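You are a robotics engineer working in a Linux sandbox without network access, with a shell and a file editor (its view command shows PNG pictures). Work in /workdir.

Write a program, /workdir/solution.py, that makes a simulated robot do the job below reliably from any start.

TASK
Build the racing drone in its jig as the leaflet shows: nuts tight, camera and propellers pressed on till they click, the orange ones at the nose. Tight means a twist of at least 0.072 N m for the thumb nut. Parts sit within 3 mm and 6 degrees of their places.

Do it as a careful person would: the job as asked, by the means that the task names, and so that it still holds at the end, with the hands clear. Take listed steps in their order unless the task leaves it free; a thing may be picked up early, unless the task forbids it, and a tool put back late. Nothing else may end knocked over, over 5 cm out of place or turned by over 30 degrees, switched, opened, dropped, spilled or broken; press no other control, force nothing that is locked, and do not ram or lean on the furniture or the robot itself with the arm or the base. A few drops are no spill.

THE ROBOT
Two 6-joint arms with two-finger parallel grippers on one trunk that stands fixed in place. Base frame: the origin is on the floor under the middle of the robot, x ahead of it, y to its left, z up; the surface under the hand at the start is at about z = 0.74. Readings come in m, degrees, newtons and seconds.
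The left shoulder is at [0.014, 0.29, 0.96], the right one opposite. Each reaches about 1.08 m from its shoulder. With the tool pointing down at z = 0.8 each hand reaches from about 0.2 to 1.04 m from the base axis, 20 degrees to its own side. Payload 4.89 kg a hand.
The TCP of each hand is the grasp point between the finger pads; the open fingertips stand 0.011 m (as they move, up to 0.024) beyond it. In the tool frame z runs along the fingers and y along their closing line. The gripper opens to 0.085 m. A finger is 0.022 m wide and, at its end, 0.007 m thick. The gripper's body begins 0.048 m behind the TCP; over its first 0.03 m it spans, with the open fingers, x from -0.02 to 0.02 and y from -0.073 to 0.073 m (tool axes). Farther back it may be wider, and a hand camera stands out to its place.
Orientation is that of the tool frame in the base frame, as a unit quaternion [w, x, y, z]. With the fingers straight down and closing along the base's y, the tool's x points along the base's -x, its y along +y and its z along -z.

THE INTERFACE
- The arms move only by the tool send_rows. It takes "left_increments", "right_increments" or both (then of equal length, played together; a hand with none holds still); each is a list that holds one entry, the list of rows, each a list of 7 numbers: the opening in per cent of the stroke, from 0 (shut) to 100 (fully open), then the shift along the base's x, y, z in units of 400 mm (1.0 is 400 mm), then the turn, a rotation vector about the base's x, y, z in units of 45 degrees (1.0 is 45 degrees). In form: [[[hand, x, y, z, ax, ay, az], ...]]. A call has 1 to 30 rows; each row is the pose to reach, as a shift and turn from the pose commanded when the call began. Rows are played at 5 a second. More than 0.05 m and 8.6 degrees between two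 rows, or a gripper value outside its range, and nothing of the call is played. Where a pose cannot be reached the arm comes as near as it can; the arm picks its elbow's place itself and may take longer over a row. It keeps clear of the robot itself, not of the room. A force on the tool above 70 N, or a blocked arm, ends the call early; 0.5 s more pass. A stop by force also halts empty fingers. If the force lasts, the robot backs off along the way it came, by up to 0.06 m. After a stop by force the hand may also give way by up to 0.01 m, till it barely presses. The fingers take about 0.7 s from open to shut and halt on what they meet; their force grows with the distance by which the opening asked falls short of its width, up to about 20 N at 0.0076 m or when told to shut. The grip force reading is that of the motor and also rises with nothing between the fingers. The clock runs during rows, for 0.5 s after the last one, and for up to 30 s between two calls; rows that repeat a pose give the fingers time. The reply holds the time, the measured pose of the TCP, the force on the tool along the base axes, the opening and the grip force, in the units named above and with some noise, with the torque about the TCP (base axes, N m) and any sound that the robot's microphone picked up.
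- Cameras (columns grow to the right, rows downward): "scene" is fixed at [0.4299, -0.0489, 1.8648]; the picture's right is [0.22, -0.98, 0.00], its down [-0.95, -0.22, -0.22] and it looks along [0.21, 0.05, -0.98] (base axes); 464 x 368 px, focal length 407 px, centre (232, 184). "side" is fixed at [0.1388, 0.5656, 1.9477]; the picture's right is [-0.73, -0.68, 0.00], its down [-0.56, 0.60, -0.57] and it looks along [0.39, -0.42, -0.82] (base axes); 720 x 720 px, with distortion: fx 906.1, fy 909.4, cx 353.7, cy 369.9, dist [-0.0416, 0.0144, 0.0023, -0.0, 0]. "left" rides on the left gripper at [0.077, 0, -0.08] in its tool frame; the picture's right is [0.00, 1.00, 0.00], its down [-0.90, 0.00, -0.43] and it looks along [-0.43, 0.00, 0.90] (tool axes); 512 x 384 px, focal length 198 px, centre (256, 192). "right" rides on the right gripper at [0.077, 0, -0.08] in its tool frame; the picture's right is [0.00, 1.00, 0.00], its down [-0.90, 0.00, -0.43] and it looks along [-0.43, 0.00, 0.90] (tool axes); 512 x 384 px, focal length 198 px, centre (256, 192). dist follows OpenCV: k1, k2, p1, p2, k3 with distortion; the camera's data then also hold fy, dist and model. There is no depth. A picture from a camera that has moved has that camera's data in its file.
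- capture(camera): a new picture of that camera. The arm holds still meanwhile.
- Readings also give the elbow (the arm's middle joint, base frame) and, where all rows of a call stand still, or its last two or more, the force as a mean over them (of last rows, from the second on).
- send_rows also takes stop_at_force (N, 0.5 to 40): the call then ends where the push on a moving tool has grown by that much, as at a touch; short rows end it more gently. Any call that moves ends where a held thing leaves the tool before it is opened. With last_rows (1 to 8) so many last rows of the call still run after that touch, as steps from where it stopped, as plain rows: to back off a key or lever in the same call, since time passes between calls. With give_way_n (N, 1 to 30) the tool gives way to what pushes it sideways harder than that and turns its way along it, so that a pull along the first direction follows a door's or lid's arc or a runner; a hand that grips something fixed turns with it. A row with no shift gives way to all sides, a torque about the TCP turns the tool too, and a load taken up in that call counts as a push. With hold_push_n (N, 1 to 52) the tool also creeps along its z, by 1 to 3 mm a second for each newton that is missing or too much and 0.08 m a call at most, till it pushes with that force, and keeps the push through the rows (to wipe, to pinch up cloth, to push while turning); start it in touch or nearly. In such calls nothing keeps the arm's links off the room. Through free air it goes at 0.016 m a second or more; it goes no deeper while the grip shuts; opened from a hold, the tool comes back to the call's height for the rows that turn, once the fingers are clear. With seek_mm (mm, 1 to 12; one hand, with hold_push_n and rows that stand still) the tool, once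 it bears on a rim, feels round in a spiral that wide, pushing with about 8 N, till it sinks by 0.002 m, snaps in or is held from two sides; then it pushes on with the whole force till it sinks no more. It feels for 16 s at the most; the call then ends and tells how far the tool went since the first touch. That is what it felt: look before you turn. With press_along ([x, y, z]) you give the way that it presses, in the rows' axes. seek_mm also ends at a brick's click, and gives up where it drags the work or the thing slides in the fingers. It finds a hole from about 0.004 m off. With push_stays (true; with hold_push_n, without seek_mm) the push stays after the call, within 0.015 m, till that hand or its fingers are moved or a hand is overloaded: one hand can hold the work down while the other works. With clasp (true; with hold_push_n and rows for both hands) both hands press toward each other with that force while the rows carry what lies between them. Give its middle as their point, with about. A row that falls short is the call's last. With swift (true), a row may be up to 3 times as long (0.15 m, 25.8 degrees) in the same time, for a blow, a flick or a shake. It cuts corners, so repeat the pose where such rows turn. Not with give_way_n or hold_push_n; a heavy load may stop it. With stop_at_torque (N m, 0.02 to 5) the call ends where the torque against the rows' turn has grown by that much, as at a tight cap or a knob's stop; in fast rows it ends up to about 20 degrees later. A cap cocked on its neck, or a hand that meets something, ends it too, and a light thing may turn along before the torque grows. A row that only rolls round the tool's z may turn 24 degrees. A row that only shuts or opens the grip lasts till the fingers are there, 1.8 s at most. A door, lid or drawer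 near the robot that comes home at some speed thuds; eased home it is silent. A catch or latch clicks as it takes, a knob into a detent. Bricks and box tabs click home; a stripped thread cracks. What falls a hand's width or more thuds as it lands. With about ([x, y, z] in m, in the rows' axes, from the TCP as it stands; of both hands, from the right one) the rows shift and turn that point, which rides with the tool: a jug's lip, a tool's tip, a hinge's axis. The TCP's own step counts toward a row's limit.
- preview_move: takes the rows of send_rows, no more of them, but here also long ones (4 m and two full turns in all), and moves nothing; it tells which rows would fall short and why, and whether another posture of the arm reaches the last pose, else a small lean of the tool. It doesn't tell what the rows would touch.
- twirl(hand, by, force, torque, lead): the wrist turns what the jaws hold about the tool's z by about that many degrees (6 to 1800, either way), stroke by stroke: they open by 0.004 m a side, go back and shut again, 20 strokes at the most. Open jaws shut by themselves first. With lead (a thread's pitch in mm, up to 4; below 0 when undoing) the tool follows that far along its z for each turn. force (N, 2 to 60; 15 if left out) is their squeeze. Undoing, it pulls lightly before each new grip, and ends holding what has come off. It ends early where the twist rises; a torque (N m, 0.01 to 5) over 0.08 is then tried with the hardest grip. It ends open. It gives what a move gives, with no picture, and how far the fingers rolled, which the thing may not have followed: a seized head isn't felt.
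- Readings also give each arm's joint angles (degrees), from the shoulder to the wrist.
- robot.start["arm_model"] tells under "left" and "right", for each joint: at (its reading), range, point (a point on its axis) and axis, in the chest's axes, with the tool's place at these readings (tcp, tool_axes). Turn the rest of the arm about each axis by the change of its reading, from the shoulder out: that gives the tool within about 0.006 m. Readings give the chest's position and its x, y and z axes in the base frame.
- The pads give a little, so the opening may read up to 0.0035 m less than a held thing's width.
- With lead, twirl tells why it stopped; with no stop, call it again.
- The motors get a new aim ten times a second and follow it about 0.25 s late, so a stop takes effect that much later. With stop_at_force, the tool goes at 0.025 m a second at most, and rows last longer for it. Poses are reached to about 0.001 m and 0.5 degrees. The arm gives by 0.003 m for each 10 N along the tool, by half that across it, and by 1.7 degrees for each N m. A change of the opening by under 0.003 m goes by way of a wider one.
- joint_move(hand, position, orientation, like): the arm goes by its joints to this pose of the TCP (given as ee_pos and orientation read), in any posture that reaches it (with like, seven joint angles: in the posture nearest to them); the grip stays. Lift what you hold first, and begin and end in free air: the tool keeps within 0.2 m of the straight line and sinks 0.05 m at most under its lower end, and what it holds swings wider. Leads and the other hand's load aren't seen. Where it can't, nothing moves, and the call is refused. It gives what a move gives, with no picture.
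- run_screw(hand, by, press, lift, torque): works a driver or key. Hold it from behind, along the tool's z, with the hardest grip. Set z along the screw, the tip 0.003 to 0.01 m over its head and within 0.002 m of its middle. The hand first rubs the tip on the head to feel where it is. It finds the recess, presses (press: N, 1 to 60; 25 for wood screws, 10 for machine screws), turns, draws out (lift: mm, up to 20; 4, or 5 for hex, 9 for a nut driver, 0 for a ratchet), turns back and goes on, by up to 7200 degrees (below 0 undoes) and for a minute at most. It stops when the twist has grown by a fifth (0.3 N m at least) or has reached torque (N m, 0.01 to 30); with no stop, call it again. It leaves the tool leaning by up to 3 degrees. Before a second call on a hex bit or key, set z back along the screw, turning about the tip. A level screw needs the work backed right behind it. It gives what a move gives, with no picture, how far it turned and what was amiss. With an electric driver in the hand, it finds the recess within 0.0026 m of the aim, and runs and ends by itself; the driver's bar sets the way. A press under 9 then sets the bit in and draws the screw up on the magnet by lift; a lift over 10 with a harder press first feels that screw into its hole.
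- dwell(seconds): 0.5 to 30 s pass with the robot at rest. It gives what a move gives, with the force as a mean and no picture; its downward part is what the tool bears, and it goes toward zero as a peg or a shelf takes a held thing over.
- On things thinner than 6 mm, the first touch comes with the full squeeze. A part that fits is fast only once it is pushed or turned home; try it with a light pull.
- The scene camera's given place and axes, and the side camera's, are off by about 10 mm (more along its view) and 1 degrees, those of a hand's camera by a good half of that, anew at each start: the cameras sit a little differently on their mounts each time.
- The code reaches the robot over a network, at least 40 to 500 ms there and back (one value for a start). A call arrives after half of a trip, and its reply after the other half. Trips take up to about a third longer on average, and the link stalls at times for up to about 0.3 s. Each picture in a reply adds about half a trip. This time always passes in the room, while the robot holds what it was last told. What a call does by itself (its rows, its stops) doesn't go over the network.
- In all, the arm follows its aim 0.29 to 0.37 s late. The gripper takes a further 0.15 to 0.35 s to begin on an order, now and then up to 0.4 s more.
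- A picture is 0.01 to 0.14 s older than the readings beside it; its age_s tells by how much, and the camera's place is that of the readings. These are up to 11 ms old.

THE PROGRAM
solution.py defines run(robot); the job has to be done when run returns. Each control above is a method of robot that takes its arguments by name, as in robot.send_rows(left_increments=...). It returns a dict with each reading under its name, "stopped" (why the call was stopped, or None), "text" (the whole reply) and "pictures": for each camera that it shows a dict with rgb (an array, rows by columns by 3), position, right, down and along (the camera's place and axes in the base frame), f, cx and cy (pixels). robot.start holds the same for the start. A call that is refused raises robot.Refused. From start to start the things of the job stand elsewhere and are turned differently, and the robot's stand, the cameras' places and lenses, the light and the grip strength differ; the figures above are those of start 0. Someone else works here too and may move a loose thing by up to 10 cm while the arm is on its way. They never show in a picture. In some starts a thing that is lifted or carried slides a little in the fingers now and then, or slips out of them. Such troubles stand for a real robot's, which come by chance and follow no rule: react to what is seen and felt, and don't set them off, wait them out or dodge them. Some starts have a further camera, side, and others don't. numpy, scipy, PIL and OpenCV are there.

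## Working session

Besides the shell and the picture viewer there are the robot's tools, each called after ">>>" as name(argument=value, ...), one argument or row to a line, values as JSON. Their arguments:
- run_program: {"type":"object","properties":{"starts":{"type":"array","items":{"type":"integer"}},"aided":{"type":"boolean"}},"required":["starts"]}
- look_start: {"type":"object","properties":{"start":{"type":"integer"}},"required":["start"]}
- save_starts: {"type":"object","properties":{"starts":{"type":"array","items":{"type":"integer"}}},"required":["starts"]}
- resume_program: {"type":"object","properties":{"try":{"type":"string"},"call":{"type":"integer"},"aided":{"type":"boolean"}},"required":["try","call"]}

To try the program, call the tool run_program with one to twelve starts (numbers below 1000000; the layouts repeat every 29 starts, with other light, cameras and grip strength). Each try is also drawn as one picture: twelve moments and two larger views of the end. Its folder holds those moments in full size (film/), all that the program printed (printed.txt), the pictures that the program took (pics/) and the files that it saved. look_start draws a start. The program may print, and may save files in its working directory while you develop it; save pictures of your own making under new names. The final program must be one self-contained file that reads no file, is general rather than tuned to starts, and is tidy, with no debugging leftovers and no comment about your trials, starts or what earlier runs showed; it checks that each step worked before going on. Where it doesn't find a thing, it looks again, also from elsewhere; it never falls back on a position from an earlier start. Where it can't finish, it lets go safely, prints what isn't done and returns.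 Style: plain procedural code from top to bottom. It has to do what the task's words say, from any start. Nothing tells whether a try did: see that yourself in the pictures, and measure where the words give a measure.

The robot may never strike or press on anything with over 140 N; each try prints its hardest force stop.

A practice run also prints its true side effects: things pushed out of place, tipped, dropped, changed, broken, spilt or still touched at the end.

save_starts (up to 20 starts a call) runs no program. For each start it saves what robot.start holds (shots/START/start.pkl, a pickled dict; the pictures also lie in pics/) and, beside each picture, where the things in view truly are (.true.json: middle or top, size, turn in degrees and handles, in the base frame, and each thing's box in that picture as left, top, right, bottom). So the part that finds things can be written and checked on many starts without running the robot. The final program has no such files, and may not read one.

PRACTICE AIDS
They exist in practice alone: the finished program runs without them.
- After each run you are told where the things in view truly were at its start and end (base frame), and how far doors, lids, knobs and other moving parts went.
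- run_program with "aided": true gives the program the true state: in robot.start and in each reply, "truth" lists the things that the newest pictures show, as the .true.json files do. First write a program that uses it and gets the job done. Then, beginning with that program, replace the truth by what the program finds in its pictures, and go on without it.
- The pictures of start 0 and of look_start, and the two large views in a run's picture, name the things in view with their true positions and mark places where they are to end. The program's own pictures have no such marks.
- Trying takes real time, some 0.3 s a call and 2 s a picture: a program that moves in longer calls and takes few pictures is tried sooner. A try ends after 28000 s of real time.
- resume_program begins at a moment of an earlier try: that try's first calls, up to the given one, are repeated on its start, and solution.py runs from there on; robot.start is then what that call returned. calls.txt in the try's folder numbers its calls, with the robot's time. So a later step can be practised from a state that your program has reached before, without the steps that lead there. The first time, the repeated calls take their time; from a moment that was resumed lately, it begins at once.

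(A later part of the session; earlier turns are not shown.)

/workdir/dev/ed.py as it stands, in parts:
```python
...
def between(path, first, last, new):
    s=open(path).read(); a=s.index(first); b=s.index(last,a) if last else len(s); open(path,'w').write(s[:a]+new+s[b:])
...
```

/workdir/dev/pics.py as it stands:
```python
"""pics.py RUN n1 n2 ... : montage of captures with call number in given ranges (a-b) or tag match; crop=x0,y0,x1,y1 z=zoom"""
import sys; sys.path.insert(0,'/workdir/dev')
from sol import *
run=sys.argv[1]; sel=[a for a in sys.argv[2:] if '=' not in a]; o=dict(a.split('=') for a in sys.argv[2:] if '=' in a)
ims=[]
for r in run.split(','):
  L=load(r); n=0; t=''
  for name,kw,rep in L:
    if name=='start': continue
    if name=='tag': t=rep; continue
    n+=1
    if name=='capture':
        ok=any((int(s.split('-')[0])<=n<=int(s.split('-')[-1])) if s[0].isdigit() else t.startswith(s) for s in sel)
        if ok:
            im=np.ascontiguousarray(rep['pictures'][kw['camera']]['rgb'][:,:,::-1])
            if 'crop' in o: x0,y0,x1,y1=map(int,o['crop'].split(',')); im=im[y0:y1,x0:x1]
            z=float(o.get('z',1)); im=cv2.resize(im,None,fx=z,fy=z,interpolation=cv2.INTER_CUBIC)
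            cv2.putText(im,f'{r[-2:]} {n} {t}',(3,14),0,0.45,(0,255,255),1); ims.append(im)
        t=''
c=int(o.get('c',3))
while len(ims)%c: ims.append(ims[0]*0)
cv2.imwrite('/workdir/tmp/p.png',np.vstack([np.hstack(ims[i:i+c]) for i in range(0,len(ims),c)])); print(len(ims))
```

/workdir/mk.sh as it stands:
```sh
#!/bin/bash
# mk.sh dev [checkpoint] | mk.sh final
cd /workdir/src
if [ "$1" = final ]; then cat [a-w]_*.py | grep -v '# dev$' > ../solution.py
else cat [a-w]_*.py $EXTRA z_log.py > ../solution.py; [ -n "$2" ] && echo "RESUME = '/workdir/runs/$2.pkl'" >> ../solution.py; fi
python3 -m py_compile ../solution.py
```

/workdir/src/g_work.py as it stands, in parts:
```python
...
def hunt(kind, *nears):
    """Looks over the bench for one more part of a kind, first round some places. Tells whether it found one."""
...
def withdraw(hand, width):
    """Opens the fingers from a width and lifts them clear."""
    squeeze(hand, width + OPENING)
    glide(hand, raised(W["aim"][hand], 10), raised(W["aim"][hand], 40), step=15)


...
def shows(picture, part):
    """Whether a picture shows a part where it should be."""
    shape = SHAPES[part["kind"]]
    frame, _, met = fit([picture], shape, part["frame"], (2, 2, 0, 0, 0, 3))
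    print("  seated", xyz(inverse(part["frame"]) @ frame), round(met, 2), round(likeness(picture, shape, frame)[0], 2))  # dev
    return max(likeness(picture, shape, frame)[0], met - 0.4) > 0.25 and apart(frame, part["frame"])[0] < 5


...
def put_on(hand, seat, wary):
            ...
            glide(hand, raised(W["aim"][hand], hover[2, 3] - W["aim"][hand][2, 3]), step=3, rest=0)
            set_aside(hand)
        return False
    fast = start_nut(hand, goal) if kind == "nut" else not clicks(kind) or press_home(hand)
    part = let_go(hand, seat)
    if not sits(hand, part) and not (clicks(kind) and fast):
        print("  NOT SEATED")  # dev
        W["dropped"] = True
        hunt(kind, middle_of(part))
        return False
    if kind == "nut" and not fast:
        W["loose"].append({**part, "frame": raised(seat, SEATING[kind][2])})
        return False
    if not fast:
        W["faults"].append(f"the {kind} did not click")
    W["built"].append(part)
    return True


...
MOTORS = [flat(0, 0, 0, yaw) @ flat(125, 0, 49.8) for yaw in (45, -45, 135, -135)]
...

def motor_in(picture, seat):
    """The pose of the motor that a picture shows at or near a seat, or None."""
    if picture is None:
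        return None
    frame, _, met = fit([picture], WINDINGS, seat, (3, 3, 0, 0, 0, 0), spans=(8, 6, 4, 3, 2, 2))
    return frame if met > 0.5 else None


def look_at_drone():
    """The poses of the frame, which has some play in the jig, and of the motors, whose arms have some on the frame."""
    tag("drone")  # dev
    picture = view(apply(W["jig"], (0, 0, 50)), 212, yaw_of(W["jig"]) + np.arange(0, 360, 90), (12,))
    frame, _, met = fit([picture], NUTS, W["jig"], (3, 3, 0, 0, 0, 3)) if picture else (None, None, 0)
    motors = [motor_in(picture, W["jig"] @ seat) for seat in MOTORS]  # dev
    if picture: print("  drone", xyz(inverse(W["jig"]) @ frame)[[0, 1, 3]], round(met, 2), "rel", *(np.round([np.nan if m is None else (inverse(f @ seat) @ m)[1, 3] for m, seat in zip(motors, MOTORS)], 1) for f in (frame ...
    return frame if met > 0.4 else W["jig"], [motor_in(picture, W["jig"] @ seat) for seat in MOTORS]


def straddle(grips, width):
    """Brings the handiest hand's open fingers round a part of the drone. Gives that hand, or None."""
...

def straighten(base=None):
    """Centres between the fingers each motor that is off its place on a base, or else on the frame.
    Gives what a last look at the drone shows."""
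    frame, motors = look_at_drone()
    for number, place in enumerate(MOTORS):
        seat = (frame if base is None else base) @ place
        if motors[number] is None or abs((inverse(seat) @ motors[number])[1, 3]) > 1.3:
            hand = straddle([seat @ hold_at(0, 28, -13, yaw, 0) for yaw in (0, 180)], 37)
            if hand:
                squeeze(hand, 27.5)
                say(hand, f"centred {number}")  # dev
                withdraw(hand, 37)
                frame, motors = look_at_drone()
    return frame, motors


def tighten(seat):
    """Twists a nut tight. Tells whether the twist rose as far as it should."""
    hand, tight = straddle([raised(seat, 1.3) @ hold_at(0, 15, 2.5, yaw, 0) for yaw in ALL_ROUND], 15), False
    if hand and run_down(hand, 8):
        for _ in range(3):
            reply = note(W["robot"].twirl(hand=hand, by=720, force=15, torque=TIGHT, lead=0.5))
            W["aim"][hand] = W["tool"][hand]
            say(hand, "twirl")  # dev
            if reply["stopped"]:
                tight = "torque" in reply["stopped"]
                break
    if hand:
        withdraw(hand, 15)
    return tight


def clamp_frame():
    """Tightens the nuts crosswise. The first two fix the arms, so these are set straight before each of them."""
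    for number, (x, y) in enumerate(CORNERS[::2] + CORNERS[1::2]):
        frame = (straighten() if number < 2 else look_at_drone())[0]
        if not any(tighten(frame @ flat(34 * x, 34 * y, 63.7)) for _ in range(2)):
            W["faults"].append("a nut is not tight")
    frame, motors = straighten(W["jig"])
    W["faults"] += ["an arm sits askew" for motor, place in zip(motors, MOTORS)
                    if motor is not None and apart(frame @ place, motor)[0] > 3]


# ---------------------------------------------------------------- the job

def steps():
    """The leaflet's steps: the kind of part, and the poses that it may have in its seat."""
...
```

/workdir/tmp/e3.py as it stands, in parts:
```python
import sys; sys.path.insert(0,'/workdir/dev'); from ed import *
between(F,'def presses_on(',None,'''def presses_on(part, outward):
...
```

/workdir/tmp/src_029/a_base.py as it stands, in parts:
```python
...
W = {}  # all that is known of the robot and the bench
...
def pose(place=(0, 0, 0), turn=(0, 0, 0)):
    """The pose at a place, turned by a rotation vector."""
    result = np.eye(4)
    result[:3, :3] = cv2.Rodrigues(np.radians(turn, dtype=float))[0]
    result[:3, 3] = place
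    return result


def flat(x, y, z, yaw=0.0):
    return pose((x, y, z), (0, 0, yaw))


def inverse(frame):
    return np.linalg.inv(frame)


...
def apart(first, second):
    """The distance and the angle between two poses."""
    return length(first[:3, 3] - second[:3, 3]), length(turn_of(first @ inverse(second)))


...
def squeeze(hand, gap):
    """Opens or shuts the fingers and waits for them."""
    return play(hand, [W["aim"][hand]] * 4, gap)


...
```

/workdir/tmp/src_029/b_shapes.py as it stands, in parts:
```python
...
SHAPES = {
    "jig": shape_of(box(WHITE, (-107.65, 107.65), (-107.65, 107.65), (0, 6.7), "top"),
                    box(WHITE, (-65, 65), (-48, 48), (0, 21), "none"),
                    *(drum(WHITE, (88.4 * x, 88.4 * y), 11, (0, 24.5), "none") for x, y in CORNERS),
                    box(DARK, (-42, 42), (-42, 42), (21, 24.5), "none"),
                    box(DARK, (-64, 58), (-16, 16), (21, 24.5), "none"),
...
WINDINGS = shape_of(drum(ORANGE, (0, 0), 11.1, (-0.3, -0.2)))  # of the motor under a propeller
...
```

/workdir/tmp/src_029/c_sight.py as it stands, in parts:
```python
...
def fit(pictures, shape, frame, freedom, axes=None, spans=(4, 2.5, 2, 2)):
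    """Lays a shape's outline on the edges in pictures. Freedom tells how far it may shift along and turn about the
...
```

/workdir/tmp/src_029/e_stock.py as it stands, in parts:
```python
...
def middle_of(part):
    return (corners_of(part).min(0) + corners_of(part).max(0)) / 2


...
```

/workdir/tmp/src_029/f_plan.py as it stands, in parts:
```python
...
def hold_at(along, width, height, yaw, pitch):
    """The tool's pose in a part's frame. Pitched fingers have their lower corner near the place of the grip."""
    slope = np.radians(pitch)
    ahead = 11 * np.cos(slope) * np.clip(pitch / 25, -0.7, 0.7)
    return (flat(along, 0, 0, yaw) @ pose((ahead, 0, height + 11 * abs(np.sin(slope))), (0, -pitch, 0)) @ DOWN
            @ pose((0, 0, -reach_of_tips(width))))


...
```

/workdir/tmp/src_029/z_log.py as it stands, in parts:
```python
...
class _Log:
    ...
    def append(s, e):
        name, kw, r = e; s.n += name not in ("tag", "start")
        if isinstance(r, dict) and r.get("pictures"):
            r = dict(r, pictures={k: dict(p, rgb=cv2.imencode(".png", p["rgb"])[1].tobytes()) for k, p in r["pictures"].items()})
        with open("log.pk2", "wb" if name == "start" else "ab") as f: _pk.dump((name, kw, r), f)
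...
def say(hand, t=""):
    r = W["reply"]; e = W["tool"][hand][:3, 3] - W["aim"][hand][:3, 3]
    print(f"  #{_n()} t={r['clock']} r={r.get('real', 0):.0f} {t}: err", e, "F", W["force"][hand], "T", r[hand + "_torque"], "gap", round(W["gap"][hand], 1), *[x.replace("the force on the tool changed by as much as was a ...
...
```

```bash
cd /workdir; for f in runs/0{19,23,29}_*/out.txt; do awk '/^MOVE/{k=$2} /^  seated/{print k, $(NF-1), $NF}' $f; done | python3 -c "
import sys,numpy as np,collections
d=collections.defaultdict(list)
for l in sys.stdin:
    k,m,s=l.split(); d[k].append((round(max(float(s),float(m)-.4),2),float(m)))
for k,v in d.items(): print(k,len(v),sorted(v)[:6])
"; python3 dev/pics.py 029_start175 313-320 c=3
```

```text
arm 144 [(0.31, 0.46), (0.38, 0.54), (0.39, 0.41), (0.39, 0.54), (0.4, 0.42), (0.4, 0.46)]
speed 36 [(0.38, 0.71), (0.39, 0.72), (0.39, 0.76), (0.4, 0.65), (0.4, 0.79), (0.41, 0.53)]
flight 36 [(0.48, 0.88), (0.48, 0.88), (0.48, 0.88), (0.48, 0.88), (0.48, 0.88), (0.49, 0.89)]
camera 36 [(0.38, 0.23), (0.44, 0.26), (0.45, 0.36), (0.47, 0.26), (0.47, 0.32), (0.48, 0.34)]
standoff 143 [(0.32, 0.55), (0.33, 0.29), (0.34, 0.58), (0.34, 0.71), (0.35, 0.47), (0.36, 0.61)]
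top 33 [(0.2, 0.47), (0.22, 0.46), (0.41, 0.5), (0.41, 0.54), (0.42, 0.55), (0.42, 0.64)]
nut 133 [(-0.3, 0.09), (-0.04, 0.36), (0.76, 0.68), (0.77, 0.77), (0.79, 0.59), (0.79, 0.59)]
teal 64 [(0.71, 0.76), (0.73, 0.74), (0.77, 0.76), (0.78, 0.68), (0.78, 0.96), (0.8, 0.74)]
orange 64 [(0.44, 0.84), (0.46, 0.86), (0.46, 0.86), (0.48, 0.88), (0.48, 0.88), (0.48, 0.88)]
3
```

View /workdir/tmp/p.png

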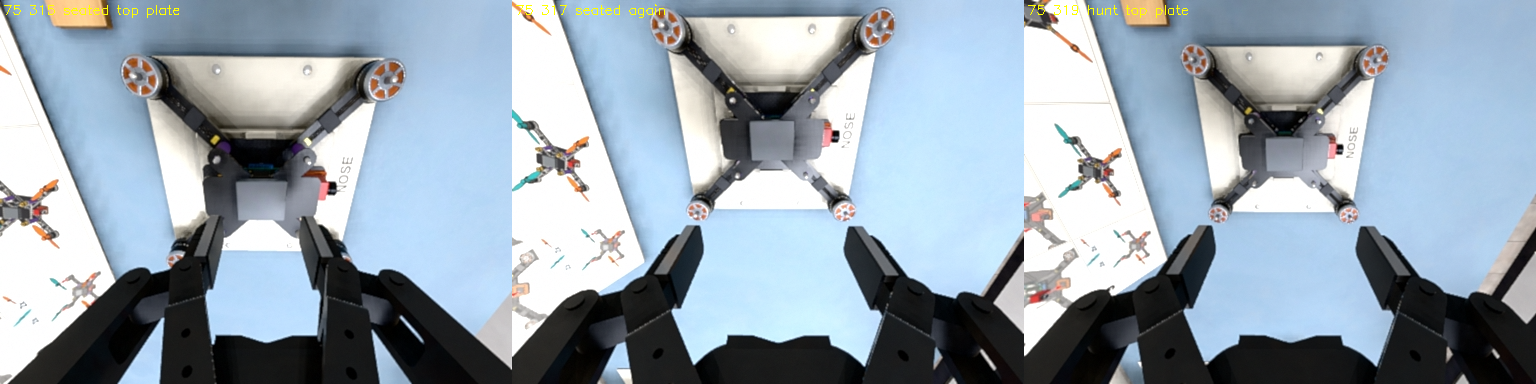

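```bash
cd /workdir; cat > tmp/e4.py <<'EOF'
import sys; sys.path.insert(0,'/workdir/dev'); from ed import *
sub(G,'''        hunt(kind, middle_of(part))
        return False
    if kind == "nut" and not fast:''','''        if hunt(kind, middle_of(part)) or not fast:
            return False
        W["faults"].append(f"the {kind} was felt, but not seen, in its seat")
    if kind == "nut" and not fast:''')
sub(G,'met - 0.4) > 0.25 and','met - 0.4) > 0.19 and')
between(G,'def motor_in(','def look_at_drone','''def motor_in(picture, seat):
    """The pose of the motor that a picture shows at or near a seat, bare or under its propeller; or None."""
    if picture is None:
        return None
    shape = next((SHAPES[part["kind"]] for part in W["built"] if apart(part["frame"], seat)[0] < 12), WINDINGS)
    frame, _, met = fit([picture], shape, seat, (3, 3, 0, 0, 0, 2 * (shape is not WINDINGS)), spans=(8, 6, 4, 3, 2, 2))
    return frame if met > 0.5 else None


''')
between(G,'def straighten(','def tighten(','''def centre_motor(seat):
    """Shifts a motor to a place by shutting the fingers lightly round it there."""
    if hand := straddle([seat @ hold_at(0, 28, -13, yaw, 0) for yaw in (0, 180)], 37):
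        squeeze(hand, 27.5)
        say(hand, f"centred {(inverse(W['jig']) @ seat)[:2, 3]}")  # dev
        withdraw(hand, 37)


def straighten_arms():
    """Centres each motor that is off its place on the frame. Gives the frame's pose."""
    frame, motors = look_at_drone()
    for number, place in enumerate(MOTORS):
        if motors[number] is None or abs((inverse(frame @ place) @ motors[number])[1, 3]) > 1.3:
            centre_motor(frame @ place)
            frame, motors = look_at_drone()
    return frame


def centre_drone():
    """Turns the clamped drone to the middle of its play in the jig, by the motor that is farthest off.
    Gives how far a motor is then off its place at most."""
    for tries_left in (3, 2, 1, 0):
        seen = [(W["jig"] @ place, motor) for place, motor in zip(MOTORS, look_at_drone()[1]) if motor is not None]
        offsets = np.array([(inverse(seat) @ motor)[1, 3] for seat, motor in seen])
        if np.abs(offsets).max(initial=0) < 1.8 or not tries_left:
            break
        worst = np.abs(offsets).argmax()
        centre_motor(seen[worst][0] @ flat(0, offsets[worst] - (offsets.min() + offsets.max()) / 2, 0))
    return np.abs(offsets).max(initial=0)


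''')
sub(G,'frame = (straighten() if number < 2 else look_at_drone())[0]','frame = straighten_arms() if number < 2 else look_at_drone()[0]')
between(G,'    frame, motors = straighten(W["jig"])','\n\n# ---------------------------------------------------------------- the job','''    centre_drone()
''')
sub(G,'''            clamp_frame()
    left =''','''            clamp_frame()
    else:
        if centre_drone() > 3:
            W["faults"].append("an arm sits askew")
    left =''')
EOF
python3 tmp/e4.py; ./mk.sh dev; sed -n '/^def build/,/^def run/p' src/g_work.py; cat dev/mock.py | head -30; (timeout 500 python3 dev/mock.py 9 >/dev/null 2>tmp/err.txt; tail -8 tmp/m/out.txt | cut -c1-200; tail -3 tmp/err.txt)
```

```text
def build():
    """Goes through the leaflet's steps, as far as it can."""
    for kind, seats in steps()[len(W["built"]):]:
        checkpoint()  # dev
        if not install(kind, seats):
            if skip(kind, seats):  # dev
                continue  # dev
            break
        if kind == "nut" and len(of_kind(W["built"], kind)) == len(CORNERS):
            clamp_frame()
    else:
        if centre_drone() > 3:
            W["faults"].append("an arm sits askew")
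    left = [kind for kind, _ in steps()[len(W["built"]):]]
    W["faults"] += [f"{left.count(kind)} x {kind} not put on" for kind in dict.fromkeys(left)]


def run(robot):
"""dev: a crude kinematic stand-in for the robot, to run the logic offline"""
import sys,os,pickle,time,types
import numpy as np, cv2
src=open('/workdir/solution.py').read(); G={'__name__':'s'}; exec(compile(src,'/workdir/solution.py','exec'),G)
globals().update({k:v for k,v in G.items() if not k.startswith('__')})
RGB={WHITE:(215,213,205),GREY:(130,130,135),DARK:(25,25,28),RED:(190,25,25),ORANGE:(235,120,30),GOLD:(190,150,35),GREEN:(20,90,45),TEAL:(20,170,170),BLUE:(20,80,190),PURPLE:(90,30,150)}
class Refused(Exception): pass
class Mock:
    Refused=Refused
    def __init__(s,layout,hook=None):
        K=pickle.load(open(f'/workdir/tmp/W{layout}.pkl','rb')); s.K=K; s.hook=hook
        s.parts=[dict(kind=p['kind'],frame=p['frame'].copy()) for p in K['loose']]; s.jig=K['jig']
        st=pickle.load(open(f'/workdir/shots/{layout}/start.pkl','rb'))
        s.tool={h:hand_pose(1000*np.array(st[h+'_ee_pos'])) for h in HANDS}; s.gap={h:85. for h in HANDS}; s.held={h:None for h in HANDS}; s.t=0; s.turns=0; s.n=0
        s.start=s.reply(); s.start.update({k:st[k] for k in ('arm_model','chest position')}); s.start['pictures']={h:s.shot(h) for h in HANDS}
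    def reply(s,stopped=None,**kw):
        r=dict(stopped=stopped,text=stopped or '',clock=round(s.t,1),pictures={},**kw)
        for h in HANDS:
            x,y,z,w=Rotation.from_matrix(s.tool[h][:3,:3]).as_quat()
            r.update({h+'_ee_pos':list(s.tool[h][:3,3]/1000),h+'_orientation':[w,x,y,z],h+'_finger_gap':s.gap[h]/1000,h+'_wrist_force':[0,0,0],h+'_torque':[0,0,0],h+'_finger_force':0})
        return r
    def shot(s,h):
        lens=s.tool[h]@LENS; S=2; im=np.empty((384*S,512*S,3),np.uint8); im[:]=TABLE_RGB; inv=inverse(lens); items=[]
        for sh,f in [(SHAPES['jig'],s.jig),(hand_shape(s.gap[h]),s.tool[h])]+[(SHAPES[p['kind']],p['frame']) for p in s.parts]:
            for so in sh['solids'][(3 if f is s.tool[h] else 0):]:
                c=apply(f,so['corners']); q=apply(inv,c)
                if q[:,2].min()>3 or f is s.tool[h]: items.append((c[:,2].max()-(30 if f is s.tool[h] else 0),q,so['colour']))
        for _,q,col in sorted(items,key=lambda i:i[0]):
            px=((q[:,:2]/np.maximum(q[:,2:],5)*198+(256,192))*S-0.5).clip(-4000,4000)
            cv2.fillConvexPoly(im,cv2.convexHull(np.rint(px*16).astype(np.int32)),RGB[col],cv2.LINE_8,4)
  #539 t=1068.3 r=0 shut: err [0. 0. 0.] F [0 0 0] T [0, 0, 0] gap 14.5 
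  load False [-0.03  0.03 -0.13] [0.18 1.91 0.63] 1.0 px 0.31
  load True [-0.13 -0.03  0.11] [0.21 0.65 0.28] 1.0 px 0.18
  #544 t=1074.7 r=0 settled: err [0. 0. 0.] F [0 0 0] T [0, 0, 0] gap 14.5 
  #545 t=1077.9 r=0 touch 0.0 side [0. 0.]: err [0. 0. 0.] F [0 0 0] T [0, 0, 0] gap 14.5 force
  seated [-0.07  0.02  0.   -0.01] 1.0 0.82
  drone [-0.26  0.15  0.1 ] 1.0 rel [-0.2 -0.6 -0.5  0.2] [ 0.3 -0.5 -0.2  0.1]
The drone is built.
```

```bash
cd /workdir; ./mk.sh dev; cp -r src tmp/src_030; df -h /workdir | tail -1
```

```text
/dev/vda        252G  7.3G   74G   9% /
```

>>> run_program(
  starts=[205,207,208,212,213,215,218,219,221,225,229,231],
)

```text
start 205: the program ran to its end; ended at 1117 s after 548 calls; force stops 0; side effects: none; picture: runs/030_start205/film.png
truly, at the start (base frame, m): motor arm middle [0.589, 0.17, 0.757], turned -76.0 degrees; motor arm middle [0.448, 0.253, 0.757], turned 36.0 degrees; motor arm middle [0.474, 0.122, 0.757], turned 90.0 degrees; motor arm middle [0.698, 0.207, 0.757], turned 178.0 degrees; speed controller middle [0.427, -0.047, 0.744], turned 110.0 degrees; flight controller middle [0.715, 0.27, 0.744], turned 58.0 degrees; standoff middle [0.415, -0.296, 0.755], turned 154.0 degrees; standoff middle [0.466, -0.286, 0.755], turned 125.0 degrees; standoff middle [0.747, -0.485, 0.755], turned -37.0 degrees; standoff middle [0.797, -0.281, 0.755], turned 155.0 degrees; top plate middle [0.47, -0.525, 0.745], turned -96.0 degrees; push-on propeller middle [0.521, -0.357, 0.748], turned -14.0 degrees; push-on propeller middle [0.629, -0.336, 0.748], turned -86.0 degrees; push-on propeller middle [0.561, -0.201, 0.748], turned -2.0 degrees; push-on propeller middle [0.695, -0.286, 0.748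], turned -97.0 degrees; thumb nut middle [0.696, -0.409, 0.745], turned 56.0 degrees
truly, at the end (base frame, m): motor arm middle [0.563, -0.134, 0.782], turned -134.0 degrees; motor arm middle [0.671, -0.133, 0.782], turned -45.0 degrees; motor arm middle [0.671, -0.025, 0.782], turned 45.0 degrees; motor arm middle [0.562, -0.025, 0.782], turned 135.0 degrees; speed controller middle [0.626, -0.08, 0.776], turned -90.0 degrees; flight controller middle [0.616, -0.08, 0.785], turned -90.0 degrees; standoff middle [0.651, -0.046, 0.786], turned 154.0 degrees; standoff middle [0.582, -0.046, 0.786], turned 125.0 degrees; standoff middle [0.651, -0.113, 0.786], turned -30.0 degrees; standoff middle [0.583, -0.113, 0.786], turned 152.0 degrees; top plate middle [0.617, -0.079, 0.806], turned -89.0 degrees; push-on propeller middle [0.528, 0.009, 0.799], turned -45.0 degrees; push-on propeller middle [0.705, -0.167, 0.799], turned -46.0 degrees; push-on propeller middle [0.53, -0.169, 0.799], turned 45.0 degrees; push-on propeller middle [0.705, 0.009, 0.799], turned -135.0 degrees; thumb nut middle [0.651, -0.045, 0.809], turned 21.0 degrees
MB 193 real 2718 cpu 21 The drone is built.

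start 207: the program ran to its end; ended at 1602 s after 671 calls; force stops 0; side effects: none; picture: runs/030_start207/film.png
truly, at the start (base frame, m): motor arm middle [0.934, 0.402, 0.757], turned 33.0 degrees; motor arm middle [0.837, 0.215, 0.757], turned 76.0 degrees; motor arm middle [0.567, 0.302, 0.757], turned 105.0 degrees; motor arm middle [0.88, 0.04, 0.757], turned 75.0 degrees; speed controller middle [0.721, 0.398, 0.744], turned 7.0 degrees; flight controller middle [0.831, 0.462, 0.744], turned 45.0 degrees; standoff middle [0.74, -0.052, 0.763], turned -156.0 degrees; standoff middle [0.932, -0.362, 0.755], turned 65.0 degrees; standoff middle [0.931, -0.297, 0.755], turned -26.0 degrees; standoff middle [0.633, -0.12, 0.755], turned 165.0 degrees; top plate middle [0.611, -0.367, 0.745], turned 25.0 degrees; push-on propeller middle [0.513, -0.174, 0.748], turned -166.0 degrees; push-on propeller middle [0.746, -0.198, 0.748], turned -91.0 degrees; push-on propeller middle [0.598, -0.267, 0.748], turned 9.0 degrees; push-on propeller middle [0.708, -0.259, 0.748], turned -92.0 degrees; thumb nut middle [0.925, -0.229, 0.745], turned -74.0 degrees
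truly, at the end (base frame, m): motor arm middle [0.771, -0.033, 0.782], turned -45.0 degrees; motor arm middle [0.662, -0.033, 0.782], turned -135.0 degrees; motor arm middle [0.662, 0.076, 0.782], turned 135.0 degrees; motor arm middle [0.771, 0.075, 0.782], turned 45.0 degrees; speed controller middle [0.727, 0.021, 0.776], turned -90.0 degrees; flight controller middle [0.717, 0.021, 0.785], turned -90.0 degrees; standoff middle [0.751, 0.054, 0.786], turned -152.0 degrees; standoff middle [0.682, -0.013, 0.786], turned 63.0 degrees; standoff middle [0.75, -0.013, 0.786], turned -21.0 degrees; standoff middle [0.682, 0.055, 0.786], turned 163.0 degrees; top plate middle [0.717, 0.021, 0.806], turned 90.0 degrees; push-on propeller middle [0.628, -0.067, 0.799], turned -135.0 degrees; push-on propeller middle [0.805, -0.067, 0.799], turned -45.0 degrees; push-on propeller middle [0.629, 0.109, 0.799], turned -45.0 degrees; push-on propeller middle [0.805, 0.109, 0.799], turned -135.0 degrees; thumb nut middle [0.751, -0.013, 0.809], turned -100.0 degrees
MB 371 real 3081 cpu 29 The drone is built.

start 208: the program ran to its end; ended at 1570 s after 731 calls; force stops 0; side effects: none; picture: runs/030_start208/film.png
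truly, at the start (base frame, m): motor arm middle [0.442, 0.158, 0.757], turned -52.0 degrees; motor arm middle [0.512, 0.368, 0.757], turned -174.0 degrees; motor arm middle [0.592, 0.169, 0.757], turned 97.0 degrees; motor arm middle [0.679, 0.221, 0.757], turned 122.0 degrees; speed controller middle [0.737, 0.349, 0.744], turned 48.0 degrees; flight controller middle [0.408, 0.314, 0.744], turned -94.0 degrees; standoff middle [0.798, 0.096, 0.755], turned -140.0 degrees; standoff middle [0.66, -0.474, 0.755], turned -53.0 degrees; standoff middle [0.747, -0.486, 0.755], turned -21.0 degrees; standoff middle [0.882, -0.374, 0.755], turned 83.0 degrees; top plate middle [0.411, -0.388, 0.745], turned 69.0 degrees; push-on propeller middle [0.468, -0.234, 0.748], turned -31.0 degrees; push-on propeller middle [0.649, -0.278, 0.748], turned -98.0 degrees; push-on propeller middle [0.583, -0.274, 0.748], turned -74.0 degrees; push-on propeller middle [0.709, -0.28, 0.748], turned -97.0 degrees; thumb nut middle [0.725, -0.382, 0.745], turned 117.0 degrees
truly, at the end (base frame, m): motor arm middle [0.671, -0.084, 0.782], turned -45.0 degrees; motor arm middle [0.562, 0.025, 0.782], turned 135.0 degrees; motor arm middle [0.671, 0.025, 0.782], turned 45.0 degrees; motor arm middle [0.563, -0.084, 0.782], turned -135.0 degrees; speed controller middle [0.627, -0.029, 0.776], turned -90.0 degrees; flight controller middle [0.617, -0.029, 0.785], turned -90.0 degrees; standoff middle [0.651, 0.004, 0.786], turned -149.0 degrees; standoff middle [0.65, -0.063, 0.786], turned 22.0 degrees; standoff middle [0.583, 0.005, 0.786], turned -21.0 degrees; standoff middle [0.583, -0.064, 0.786], turned -157.0 degrees; top plate middle [0.617, -0.03, 0.806], turned 90.0 degrees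; push-on propeller middle [0.528, 0.059, 0.799], turned -45.0 degrees; push-on propeller middle [0.705, 0.058, 0.799], turned -136.0 degrees; push-on propeller middle [0.529, -0.118, 0.799], turned -135.0 degrees; push-on propeller middle [0.704, -0.118, 0.799], turned -45.0 degrees; thumb nut middle [0.583, 0.004, 0.809], turned 130.0 degrees
MB 403 real 2974 cpu 33 The drone is built.

start 212: the program ran to its end; ended at 1256 s after 618 calls; force stops 0; side effects: none; picture: runs/030_start212/film.png
truly, at the start (base frame, m): motor arm middle [0.854, 0.05, 0.757], turned 104.0 degrees; motor arm middle [0.913, 0.398, 0.757], turned 174.0 degrees; motor arm middle [0.527, 0.009, 0.757], turned 63.0 degrees; motor arm middle [0.502, 0.16, 0.757], turned 47.0 degrees; speed controller middle [0.727, 0.303, 0.744], turned -88.0 degrees; flight controller middle [0.795, 0.179, 0.744], turned 48.0 degrees; standoff middle [0.576, -0.112, 0.755], turned -87.0 degrees; standoff middle [0.88, -0.306, 0.765], turned -81.0 degrees; standoff middle [0.949, -0.248, 0.755], turned -164.0 degrees; standoff middle [0.481, -0.197, 0.755], turned -131.0 degrees; top plate middle [0.728, -0.456, 0.745], turned 8.0 degrees; push-on propeller middle [0.586, -0.256, 0.748], turned -86.0 degrees; push-on propeller middle [0.749, -0.263, 0.748], turned -98.0 degrees; push-on propeller middle [0.663, -0.281, 0.748], turned -93.0 degrees; push-on propeller middle [0.798, -0.251, 0.748], turned -90.0 degrees; thumb nut middle [0.766, -0.366, 0.745], turned 33.0 degrees
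truly, at the end (base frame, m): motor arm middle [0.663, 0.025, 0.782], turned 135.0 degrees; motor arm middle [0.663, -0.084, 0.782], turned -134.0 degrees; motor arm middle [0.772, 0.025, 0.782], turned 44.0 degrees; motor arm middle [0.771, -0.084, 0.782], turned -46.0 degrees; speed controller middle [0.727, -0.03, 0.776], turned -90.0 degrees; flight controller middle [0.717, -0.03, 0.785], turned -90.0 degrees; standoff middle [0.683, 0.005, 0.786], turned -92.0 degrees; standoff middle [0.683, -0.063, 0.786], turned -71.0 degrees; standoff middle [0.751, -0.064, 0.786], turned -157.0 degrees; standoff middle [0.751, 0.005, 0.786], turned -125.0 degrees; top plate middle [0.717, -0.029, 0.806], turned 90.0 degrees; push-on propeller middle [0.629, 0.059, 0.799], turned -45.0 degrees; push-on propeller middle [0.804, -0.119, 0.799], turned -45.0 degrees; push-on propeller middle [0.63, -0.118, 0.799], turned -136.0 degrees; push-on propeller middle [0.806, 0.058, 0.799], turned -135.0 degrees; thumb nut middle [0.751, 0.005, 0.809], turned 2.0 degrees
MB 193 real 2835 cpu 22 The drone is built.

start 213: the program ran to its end; ended at 1585 s after 840 calls; force stops 0; side effects: none; picture: runs/030_start213/film.png
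truly, at the start (base frame, m): motor arm middle [0.652, 0.413, 0.757], turned -71.0 degrees; motor arm middle [0.8, 0.371, 0.757], turned -102.0 degrees; motor arm middle [0.778, -0.002, 0.757], turned 71.0 degrees; motor arm middle [0.538, 0.345, 0.757], turned -68.0 degrees; speed controller middle [0.437, 0.135, 0.744], turned -147.0 degrees; flight controller middle [0.532, 0.23, 0.744], turned 76.0 degrees; standoff middle [0.532, -0.207, 0.755], turned 158.0 degrees; standoff middle [0.53, -0.167, 0.755], turned -168.0 degrees; standoff middle [0.594, 0.086, 0.763], turned -150.0 degrees; standoff middle [0.703, -0.377, 0.755], turned -160.0 degrees; top plate middle [0.581, -0.43, 0.745], turned -160.0 degrees; push-on propeller middle [0.473, -0.313, 0.748], turned 68.0 degrees; push-on propeller middle [0.652, -0.198, 0.748], turned -96.0 degrees; push-on propeller middle [0.478, -0.076, 0.748], turned -89.0 degrees; push-on propeller middle [0.698, -0.234, 0.748], turned -84.0 degrees; thumb nut middle [0.609, -0.322, 0.745], turned -108.0 degrees
truly, at the end (base frame, m): motor arm middle [0.562, -0.034, 0.782], turned -135.0 degrees; motor arm middle [0.563, 0.075, 0.782], turned 135.0 degrees; motor arm middle [0.671, 0.074, 0.782], turned 45.0 degrees; motor arm middle [0.671, -0.034, 0.782], turned -45.0 degrees; speed controller middle [0.627, 0.02, 0.776], turned -90.0 degrees; flight controller middle [0.617, 0.02, 0.785], turned -90.0 degrees; standoff middle [0.583, -0.014, 0.786], turned 155.0 degrees; standoff middle [0.65, -0.014, 0.786], turned -163.0 degrees; standoff middle [0.651, 0.054, 0.786], turned -159.0 degrees; standoff middle [0.583, 0.054, 0.786], turned -159.0 degrees; top plate middle [0.617, 0.02, 0.806], turned -90.0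 degrees; push-on propeller middle [0.528, -0.068, 0.799], turned 45.0 degrees; push-on propeller middle [0.704, 0.108, 0.799], turned -135.0 degrees; push-on propeller middle [0.529, 0.109, 0.799], turned -45.0 degrees; push-on propeller middle [0.705, -0.067, 0.799], turned -45.0 degrees; thumb nut middle [0.651, 0.054, 0.809], turned -128.0 degrees
MB 328 real 2827 cpu 34 The drone is built.

start 215: the program ran to its end; ended at 1413 s after 638 calls; force stops 0; side effects: none; picture: runs/030_start215/film.png
truly, at the start (base frame, m): motor arm middle [0.394, 0.281, 0.757], turned -137.0 degrees; motor arm middle [0.562, 0.172, 0.757], turned -69.0 degrees; motor arm middle [0.866, 0.288, 0.757], turned 92.0 degrees; motor arm middle [0.38, 0.062, 0.757], turned 84.0 degrees; speed controller middle [0.7, 0.183, 0.744], turned -133.0 degrees; flight controller middle [0.67, 0.315, 0.744], turned 39.0 degrees; standoff middle [0.699, -0.01, 0.763], turned 84.0 degrees; standoff middle [0.592, 0.041, 0.763], turned -92.0 degrees; standoff middle [0.861, -0.472, 0.755], turned 112.0 degrees; standoff middle [0.604, -0.148, 0.755], turned 3.0 degrees; top plate middle [0.479, -0.181, 0.745], turned -4.0 degrees; push-on propeller middle [0.339, -0.213, 0.748], turned -138.0 degrees; push-on propeller middle [0.647, -0.246, 0.748], turned -82.0 degrees; push-on propeller middle [0.601, -0.25, 0.748], turned -92.0 degrees; push-on propeller middle [0.703, -0.238, 0.748], turned -102.0 degrees; thumb nut middle [0.598, -0.364, 0.745], turned 20.0 degrees
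truly, at the end (base frame, m): motor arm middle [0.563, -0.085, 0.782], turned -135.0 degrees; motor arm middle [0.671, -0.085, 0.782], turned -46.0 degrees; motor arm middle [0.562, 0.024, 0.782], turned 136.0 degrees; motor arm middle [0.671, 0.024, 0.782], turned 45.0 degrees; speed controller middle [0.627, -0.03, 0.776], turned -90.0 degrees; flight controller middle [0.617, -0.03, 0.785], turned -90.0 degrees; standoff middle [0.651, 0.004, 0.786], turned 88.0 degrees; standoff middle [0.583, 0.004, 0.786], turned -89.0 degrees; standoff middle [0.65, -0.064, 0.786], turned 113.0 degrees; standoff middle [0.583, -0.064, 0.786], turned -2.0 degrees; top plate middle [0.617, -0.03, 0.806], turned -90.0 degrees; push-on propeller middle [0.529, -0.118, 0.799], turned -135.0 degrees; push-on propeller middle [0.704, -0.119, 0.799], turned -45.0 degrees; push-on propeller middle [0.528, 0.057, 0.799], turned -45.0 degrees; push-on propeller middle [0.704, 0.058, 0.799], turned -136.0 degrees; thumb nut middle [0.583, 0.004, 0.809], turned 14.0 degrees
MB 192 real 2907 cpu 23 The drone is built.

start 218: the program ran to its end; ended at 1508 s after 690 calls; force stops 0; side effects: none; picture: runs/030_start218/film.png
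truly, at the start (base frame, m): motor arm middle [0.553, 0.21, 0.757], turned -49.0 degrees; motor arm middle [0.434, 0.375, 0.757], turned -38.0 degrees; motor arm middle [0.825, 0.048, 0.757], turned -73.0 degrees; motor arm middle [0.774, 0.245, 0.757], turned 84.0 degrees; speed controller middle [0.688, 0.322, 0.744], turned 0.0 degrees; flight controller middle [0.558, 0.328, 0.744], turned -131.0 degrees; standoff middle [0.738, -0.064, 0.763], turned 172.0 degrees; standoff middle [0.623, -0.356, 0.758], turned 75.0 degrees; standoff middle [0.751, -0.311, 0.755], turned -126.0 degrees; standoff middle [0.781, -0.206, 0.755], turned -32.0 degrees; top plate middle [0.659, -0.34, 0.745], turned -84.0 degrees; push-on propeller middle [0.522, -0.327, 0.748], turned 79.0 degrees; push-on propeller middle [0.684, -0.193, 0.748], turned -90.0 degrees; push-on propeller middle [0.544, -0.099, 0.748], turned -63.0 degrees; push-on propeller middle [0.739, -0.174, 0.748], turned -88.0 degrees; thumb nut middle [0.738, -0.298, 0.745], turned -86.0 degrees
truly, at the end (base frame, m): motor arm middle [0.612, 0.074, 0.782], turned 135.0 degrees; motor arm middle [0.721, -0.034, 0.782], turned -44.0 degrees; motor arm middle [0.612, -0.035, 0.782], turned -135.0 degrees; motor arm middle [0.721, 0.074, 0.782], turned 45.0 degrees; speed controller middle [0.677, 0.019, 0.776], turned -90.0 degrees; flight controller middle [0.667, 0.019, 0.785], turned -90.0 degrees; standoff middle [0.701, 0.053, 0.786], turned 171.0 degrees; standoff middle [0.633, 0.054, 0.786], turned 80.0 degrees; standoff middle [0.7, -0.014, 0.786], turned -119.0 degrees; standoff middle [0.632, -0.014, 0.786], turned -28.0 degrees; top plate middle [0.666, 0.02, 0.806], turned -90.0 degrees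; push-on propeller middle [0.579, -0.069, 0.799], turned 45.0 degrees; push-on propeller middle [0.755, 0.108, 0.799], turned -135.0 degrees; push-on propeller middle [0.578, 0.107, 0.799], turned -45.0 degrees; push-on propeller middle [0.755, -0.068, 0.799], turned -45.0 degrees; thumb nut middle [0.701, 0.054, 0.809], turned -102.0 degrees
MB 193 real 3008 cpu 23 The drone is built.

start 219: the program ran to its end; ended at 1536 s after 638 calls; force stops 0; side effects: none; picture: runs/030_start219/film.png
truly, at the start (base frame, m): motor arm middle [0.614, 0.287, 0.757], turned 63.0 degrees; motor arm middle [0.789, 0.225, 0.757], turned 132.0 degrees; motor arm middle [0.485, 0.314, 0.757], turned -57.0 degrees; motor arm middle [0.91, 0.353, 0.757], turned -94.0 degrees; speed controller middle [0.705, 0.403, 0.744], turned 132.0 degrees; flight controller middle [0.608, 0.181, 0.744], turned 78.0 degrees; standoff middle [0.66, 0.161, 0.755], turned -29.0 degrees; standoff middle [0.47, -0.162, 0.755], turned -3.0 degrees; standoff middle [0.723, -0.364, 0.755], turned -54.0 degrees; standoff middle [0.507, 0.029, 0.755], turned 117.0 degrees; top plate middle [0.456, -0.249, 0.745], turned -16.0 degrees; push-on propeller middle [0.49, -0.069, 0.748], turned 72.0 degrees; push-on propeller middle [0.699, -0.213, 0.748], turned -94.0 degrees; push-on propeller middle [0.644, -0.17, 0.748], turned -103.0 degrees; push-on propeller middle [0.764, -0.228, 0.748], turned -89.0 degrees; thumb nut middle [0.798, -0.32, 0.745], turned -30.0 degrees
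truly, at the end (base frame, m): motor arm middle [0.612, 0.074, 0.782], turned 135.0 degrees; motor arm middle [0.721, 0.074, 0.782], turned 45.0 degrees; motor arm middle [0.721, -0.034, 0.782], turned -45.0 degrees; motor arm middle [0.612, -0.034, 0.782], turned -135.0 degrees; speed controller middle [0.677, 0.02, 0.776], turned -90.0 degrees; flight controller middle [0.667, 0.02, 0.785], turned -90.0 degrees; standoff middle [0.633, 0.054, 0.786], turned -30.0 degrees; standoff middle [0.632, -0.014, 0.786], turned -23.0 degrees; standoff middle [0.7, -0.013, 0.786], turned -51.0 degrees; standoff middle [0.7, 0.054, 0.786], turned 119.0 degrees; top plate middle [0.667, 0.02, 0.806], turned -90.0 degrees; push-on propeller middle [0.578, -0.068, 0.799], turned 45.0 degrees; push-on propeller middle [0.755, 0.108, 0.799], turned -136.0 degrees; push-on propeller middle [0.578, 0.108, 0.799], turned -45.0 degrees; push-on propeller middle [0.755, -0.068, 0.799], turned -45.0 degrees; thumb nut middle [0.701, 0.054, 0.809], turned -68.0 degrees
MB 375 real 3102 cpu 29 The drone is built.

start 221: the program ran to its end; ended at 1444 s after 759 calls; force stops 0; side effects: none; picture: runs/030_start221/film.png
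truly, at the start (base frame, m): motor arm middle [0.527, 0.185, 0.757], turned 133.0 degrees; motor arm middle [0.656, 0.432, 0.757], turned 29.0 degrees; motor arm middle [0.767, 0.457, 0.757], turned -105.0 degrees; motor arm middle [0.8, 0.246, 0.757], turned -93.0 degrees; speed controller middle [0.489, 0.042, 0.744], turned 43.0 degrees; flight controller middle [0.515, 0.372, 0.744], turned -9.0 degrees; standoff middle [0.847, -0.318, 0.755], turned 59.0 degrees; standoff middle [0.836, -0.076, 0.755], turned -127.0 degrees; standoff middle [0.765, -0.47, 0.755], turned 66.0 degrees; standoff middle [0.707, -0.06, 0.763], turned -55.0 degrees; top plate middle [0.488, -0.404, 0.745], turned 148.0 degrees; push-on propeller middle [0.49, -0.121, 0.748], turned -107.0 degrees; push-on propeller middle [0.703, -0.207, 0.748], turned -90.0 degrees; push-on propeller middle [0.582, -0.215, 0.748], turned 52.0 degrees; push-on propeller middle [0.75, -0.172, 0.748], turned -86.0 degrees; thumb nut middle [0.656, -0.291, 0.745], turned -67.0 degrees
truly, at the end (base frame, m): motor arm middle [0.722, 0.075, 0.782], turned 44.0 degrees; motor arm middle [0.721, -0.034, 0.782], turned -45.0 degrees; motor arm middle [0.613, 0.076, 0.782], turned 135.0 degrees; motor arm middle [0.613, -0.034, 0.782], turned -135.0 degrees; speed controller middle [0.677, 0.021, 0.776], turned -89.0 degrees; flight controller middle [0.667, 0.021, 0.785], turned -89.0 degrees; standoff middle [0.633, 0.055, 0.786], turned 61.0 degrees; standoff middle [0.633, -0.013, 0.786], turned -116.0 degrees; standoff middle [0.701, -0.013, 0.786], turned 58.0 degrees; standoff middle [0.701, 0.055, 0.786], turned -52.0 degrees; top plate middle [0.667, 0.021, 0.806], turned 90.0 degrees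; push-on propeller middle [0.579, 0.11, 0.799], turned -45.0 degrees; push-on propeller middle [0.756, 0.108, 0.799], turned -135.0 degrees; push-on propeller middle [0.579, -0.068, 0.799], turned 46.0 degrees; push-on propeller middle [0.755, -0.068, 0.799], turned -42.0 degrees; thumb nut middle [0.701, 0.055, 0.809], turned -115.0 degrees
MB 370 real 2766 cpu 29 The drone is built.

start 225: the program ran to its end; ended at 1223 s after 604 calls; force stops 0; side effects: none; picture: runs/030_start225/film.png
truly, at the start (base frame, m): motor arm middle [0.619, 0.384, 0.757], turned -33.0 degrees; motor arm middle [0.801, 0.462, 0.757], turned -177.0 degrees; motor arm middle [0.616, 0.254, 0.757], turned 64.0 degrees; motor arm middle [0.895, 0.365, 0.757], turned -130.0 degrees; speed controller middle [0.473, 0.049, 0.744], turned -4.0 degrees; flight controller middle [0.818, 0.189, 0.744], turned -168.0 degrees; standoff middle [0.659, -0.38, 0.755], turned -96.0 degrees; standoff middle [0.825, -0.425, 0.755], turned 86.0 degrees; standoff middle [0.847, -0.019, 0.755], turned -93.0 degrees; standoff middle [0.844, -0.072, 0.755], turned 26.0 degrees; top plate middle [0.463, -0.291, 0.745], turned 52.0 degrees; push-on propeller middle [0.576, -0.219, 0.748], turned 91.0 degrees; push-on propeller middle [0.691, -0.213, 0.748], turned -83.0 degrees; push-on propeller middle [0.648, -0.198, 0.748], turned -89.0 degrees; push-on propeller middle [0.75, -0.177, 0.748], turned -100.0 degrees; thumb nut middle [0.613, -0.241, 0.745], turned 123.0 degrees
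truly, at the end (base frame, m): motor arm middle [0.722, -0.034, 0.782], turned -45.0 degrees; motor arm middle [0.613, 0.074, 0.782], turned 134.0 degrees; motor arm middle [0.721, 0.074, 0.782], turned 46.0 degrees; motor arm middle [0.612, -0.034, 0.782], turned -135.0 degrees; speed controller middle [0.677, 0.02, 0.776], turned -89.0 degrees; flight controller middle [0.667, 0.02, 0.785], turned -89.0 degrees; standoff middle [0.701, 0.054, 0.786], turned -90.0 degrees; standoff middle [0.701, -0.014, 0.786], turned 80.0 degrees; standoff middle [0.633, 0.054, 0.786], turned -94.0 degrees; standoff middle [0.633, -0.014, 0.786], turned 31.0 degrees; top plate middle [0.667, 0.02, 0.806], turned 91.0 degrees; push-on propeller middle [0.58, 0.109, 0.799], turned 135.0 degrees; push-on propeller middle [0.756, -0.068, 0.799], turned -45.0 degrees; push-on propeller middle [0.578, -0.067, 0.799], turned -136.0 degrees; push-on propeller middle [0.754, 0.109, 0.799], turned -135.0 degrees; thumb nut middle [0.701, 0.054, 0.809], turned 95.0 degrees
MB 191 real 2601 cpu 21 The drone is built.

start 229: the program ran to its end; ended at 1490 s after 685 calls; force stops 0; side effects: none; picture: runs/030_start229/film.png
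truly, at the start (base frame, m): motor arm middle [0.538, 0.158, 0.757], turned -57.0 degrees; motor arm middle [0.629, 0.401, 0.757], turned 5.0 degrees; motor arm middle [0.726, 0.298, 0.757], turned 97.0 degrees; motor arm middle [0.887, 0.251, 0.757], turned 172.0 degrees; speed controller middle [0.657, 0.223, 0.744], turned 7.0 degrees; flight controller middle [0.837, 0.465, 0.744], turned -136.0 degrees; standoff middle [0.928, -0.416, 0.755], turned 54.0 degrees; standoff middle [0.871, -0.068, 0.755], turned 87.0 degrees; standoff middle [0.75, -0.434, 0.755], turned -65.0 degrees; standoff middle [0.661, -0.427, 0.755], turned -116.0 degrees; top plate middle [0.475, -0.332, 0.745], turned -36.0 degrees; push-on propeller middle [0.593, -0.192, 0.748], turned -23.0 degrees; push-on propeller middle [0.749, -0.181, 0.748], turned -84.0 degrees; push-on propeller middle [0.705, -0.181, 0.748], turned -90.0 degrees; push-on propeller middle [0.816, -0.258, 0.748], turned 93.0 degrees; thumb nut middle [0.668, -0.31, 0.745], turned 59.0 degrees
truly, at the end (base frame, m): motor arm middle [0.662, -0.034, 0.782], turned -136.0 degrees; motor arm middle [0.771, -0.034, 0.782], turned -45.0 degrees; motor arm middle [0.771, 0.074, 0.782], turned 45.0 degrees; motor arm middle [0.663, 0.075, 0.782], turned 134.0 degrees; speed controller middle [0.727, 0.02, 0.776], turned -91.0 degrees; flight controller middle [0.717, 0.02, 0.785], turned -91.0 degrees; standoff middle [0.683, -0.014, 0.786], turned 53.0 degrees; standoff middle [0.751, 0.054, 0.786], turned 92.0 degrees; standoff middle [0.684, 0.055, 0.786], turned -125.0 degrees; top plate middle [0.716, 0.02, 0.806], turned -91.0 degrees; push-on propeller middle [0.63, 0.109, 0.799], turned -46.0 degrees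; push-on propeller middle [0.805, 0.108, 0.799], turned -136.0 degrees; push-on propeller middle [0.627, -0.067, 0.799], turned -135.0 degrees; push-on propeller middle [0.804, -0.068, 0.799], turned 135.0 degrees; thumb nut middle [0.751, 0.054, 0.809], turned 35.0 degrees; thumb nut middle [0.683, -0.014, 0.809], turned -121.0 degrees
MB 191 real 2966 cpu 21 The drone is built.

start 231: the program ran to its end; ended at 1804 s after 820 calls; force stops 0; side effects: none; picture: runs/030_start231/film.png
truly, at the start (base frame, m): motor arm middle [0.415, 0.009, 0.757], turned 49.0 degrees; motor arm middle [0.611, 0.151, 0.757], turned 121.0 degrees; motor arm middle [0.373, 0.176, 0.757], turned 60.0 degrees; motor arm middle [0.715, 0.315, 0.757], turned -68.0 degrees; speed controller middle [0.59, 0.315, 0.744], turned 48.0 degrees; flight controller middle [0.775, 0.003, 0.744], turned -90.0 degrees; standoff middle [0.821, -0.448, 0.755], turned 90.0 degrees; standoff middle [0.443, -0.087, 0.755], turned 153.0 degrees; standoff middle [0.785, 0.005, 0.764], turned 137.0 degrees; standoff middle [0.594, -0.425, 0.755], turned 0.0 degrees; top plate middle [0.515, -0.405, 0.745], turned -93.0 degrees; push-on propeller middle [0.47, -0.238, 0.748], turned -42.0 degrees; push-on propeller middle [0.646, -0.228, 0.748], turned -99.0 degrees; push-on propeller middle [0.584, -0.221, 0.748], turned -85.0 degrees; push-on propeller middle [0.711, -0.236, 0.748], turned -85.0 degrees; thumb nut middle [0.56, -0.317, 0.745], turned -142.0 degrees
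truly, at the end (base frame, m): motor arm middle [0.671, 0.025, 0.782], turned 46.0 degrees; motor arm middle [0.563, 0.024, 0.782], turned 136.0 degrees; motor arm middle [0.562, -0.083, 0.782], turned -136.0 degrees; motor arm middle [0.672, -0.084, 0.782], turned -45.0 degrees; speed controller middle [0.627, -0.03, 0.776], turned -90.0 degrees; flight controller middle [0.617, -0.03, 0.785], turned -90.0 degrees; standoff middle [0.652, -0.064, 0.786], turned 97.0 degrees; standoff middle [0.583, -0.063, 0.786], turned 157.0 degrees; standoff middle [0.651, 0.005, 0.786], turned 148.0 degrees; standoff middle [0.584, 0.004, 0.786], turned 0.0 degrees; top plate middle [0.617, -0.03, 0.806], turned -90.0 degrees; push-on propeller middle [0.529, 0.058, 0.799], turned -45.0 degrees; push-on propeller middle [0.704, 0.06, 0.799], turned -135.0 degrees; push-on propeller middle [0.528, -0.116, 0.799], turned -135.0 degrees; push-on propeller middle [0.705, -0.118, 0.799], turned -45.0 degrees; thumb nut middle [0.652, 0.004, 0.809], turned -176.0 degrees
MB 191 real 3254 cpu 29 The drone is built.
```

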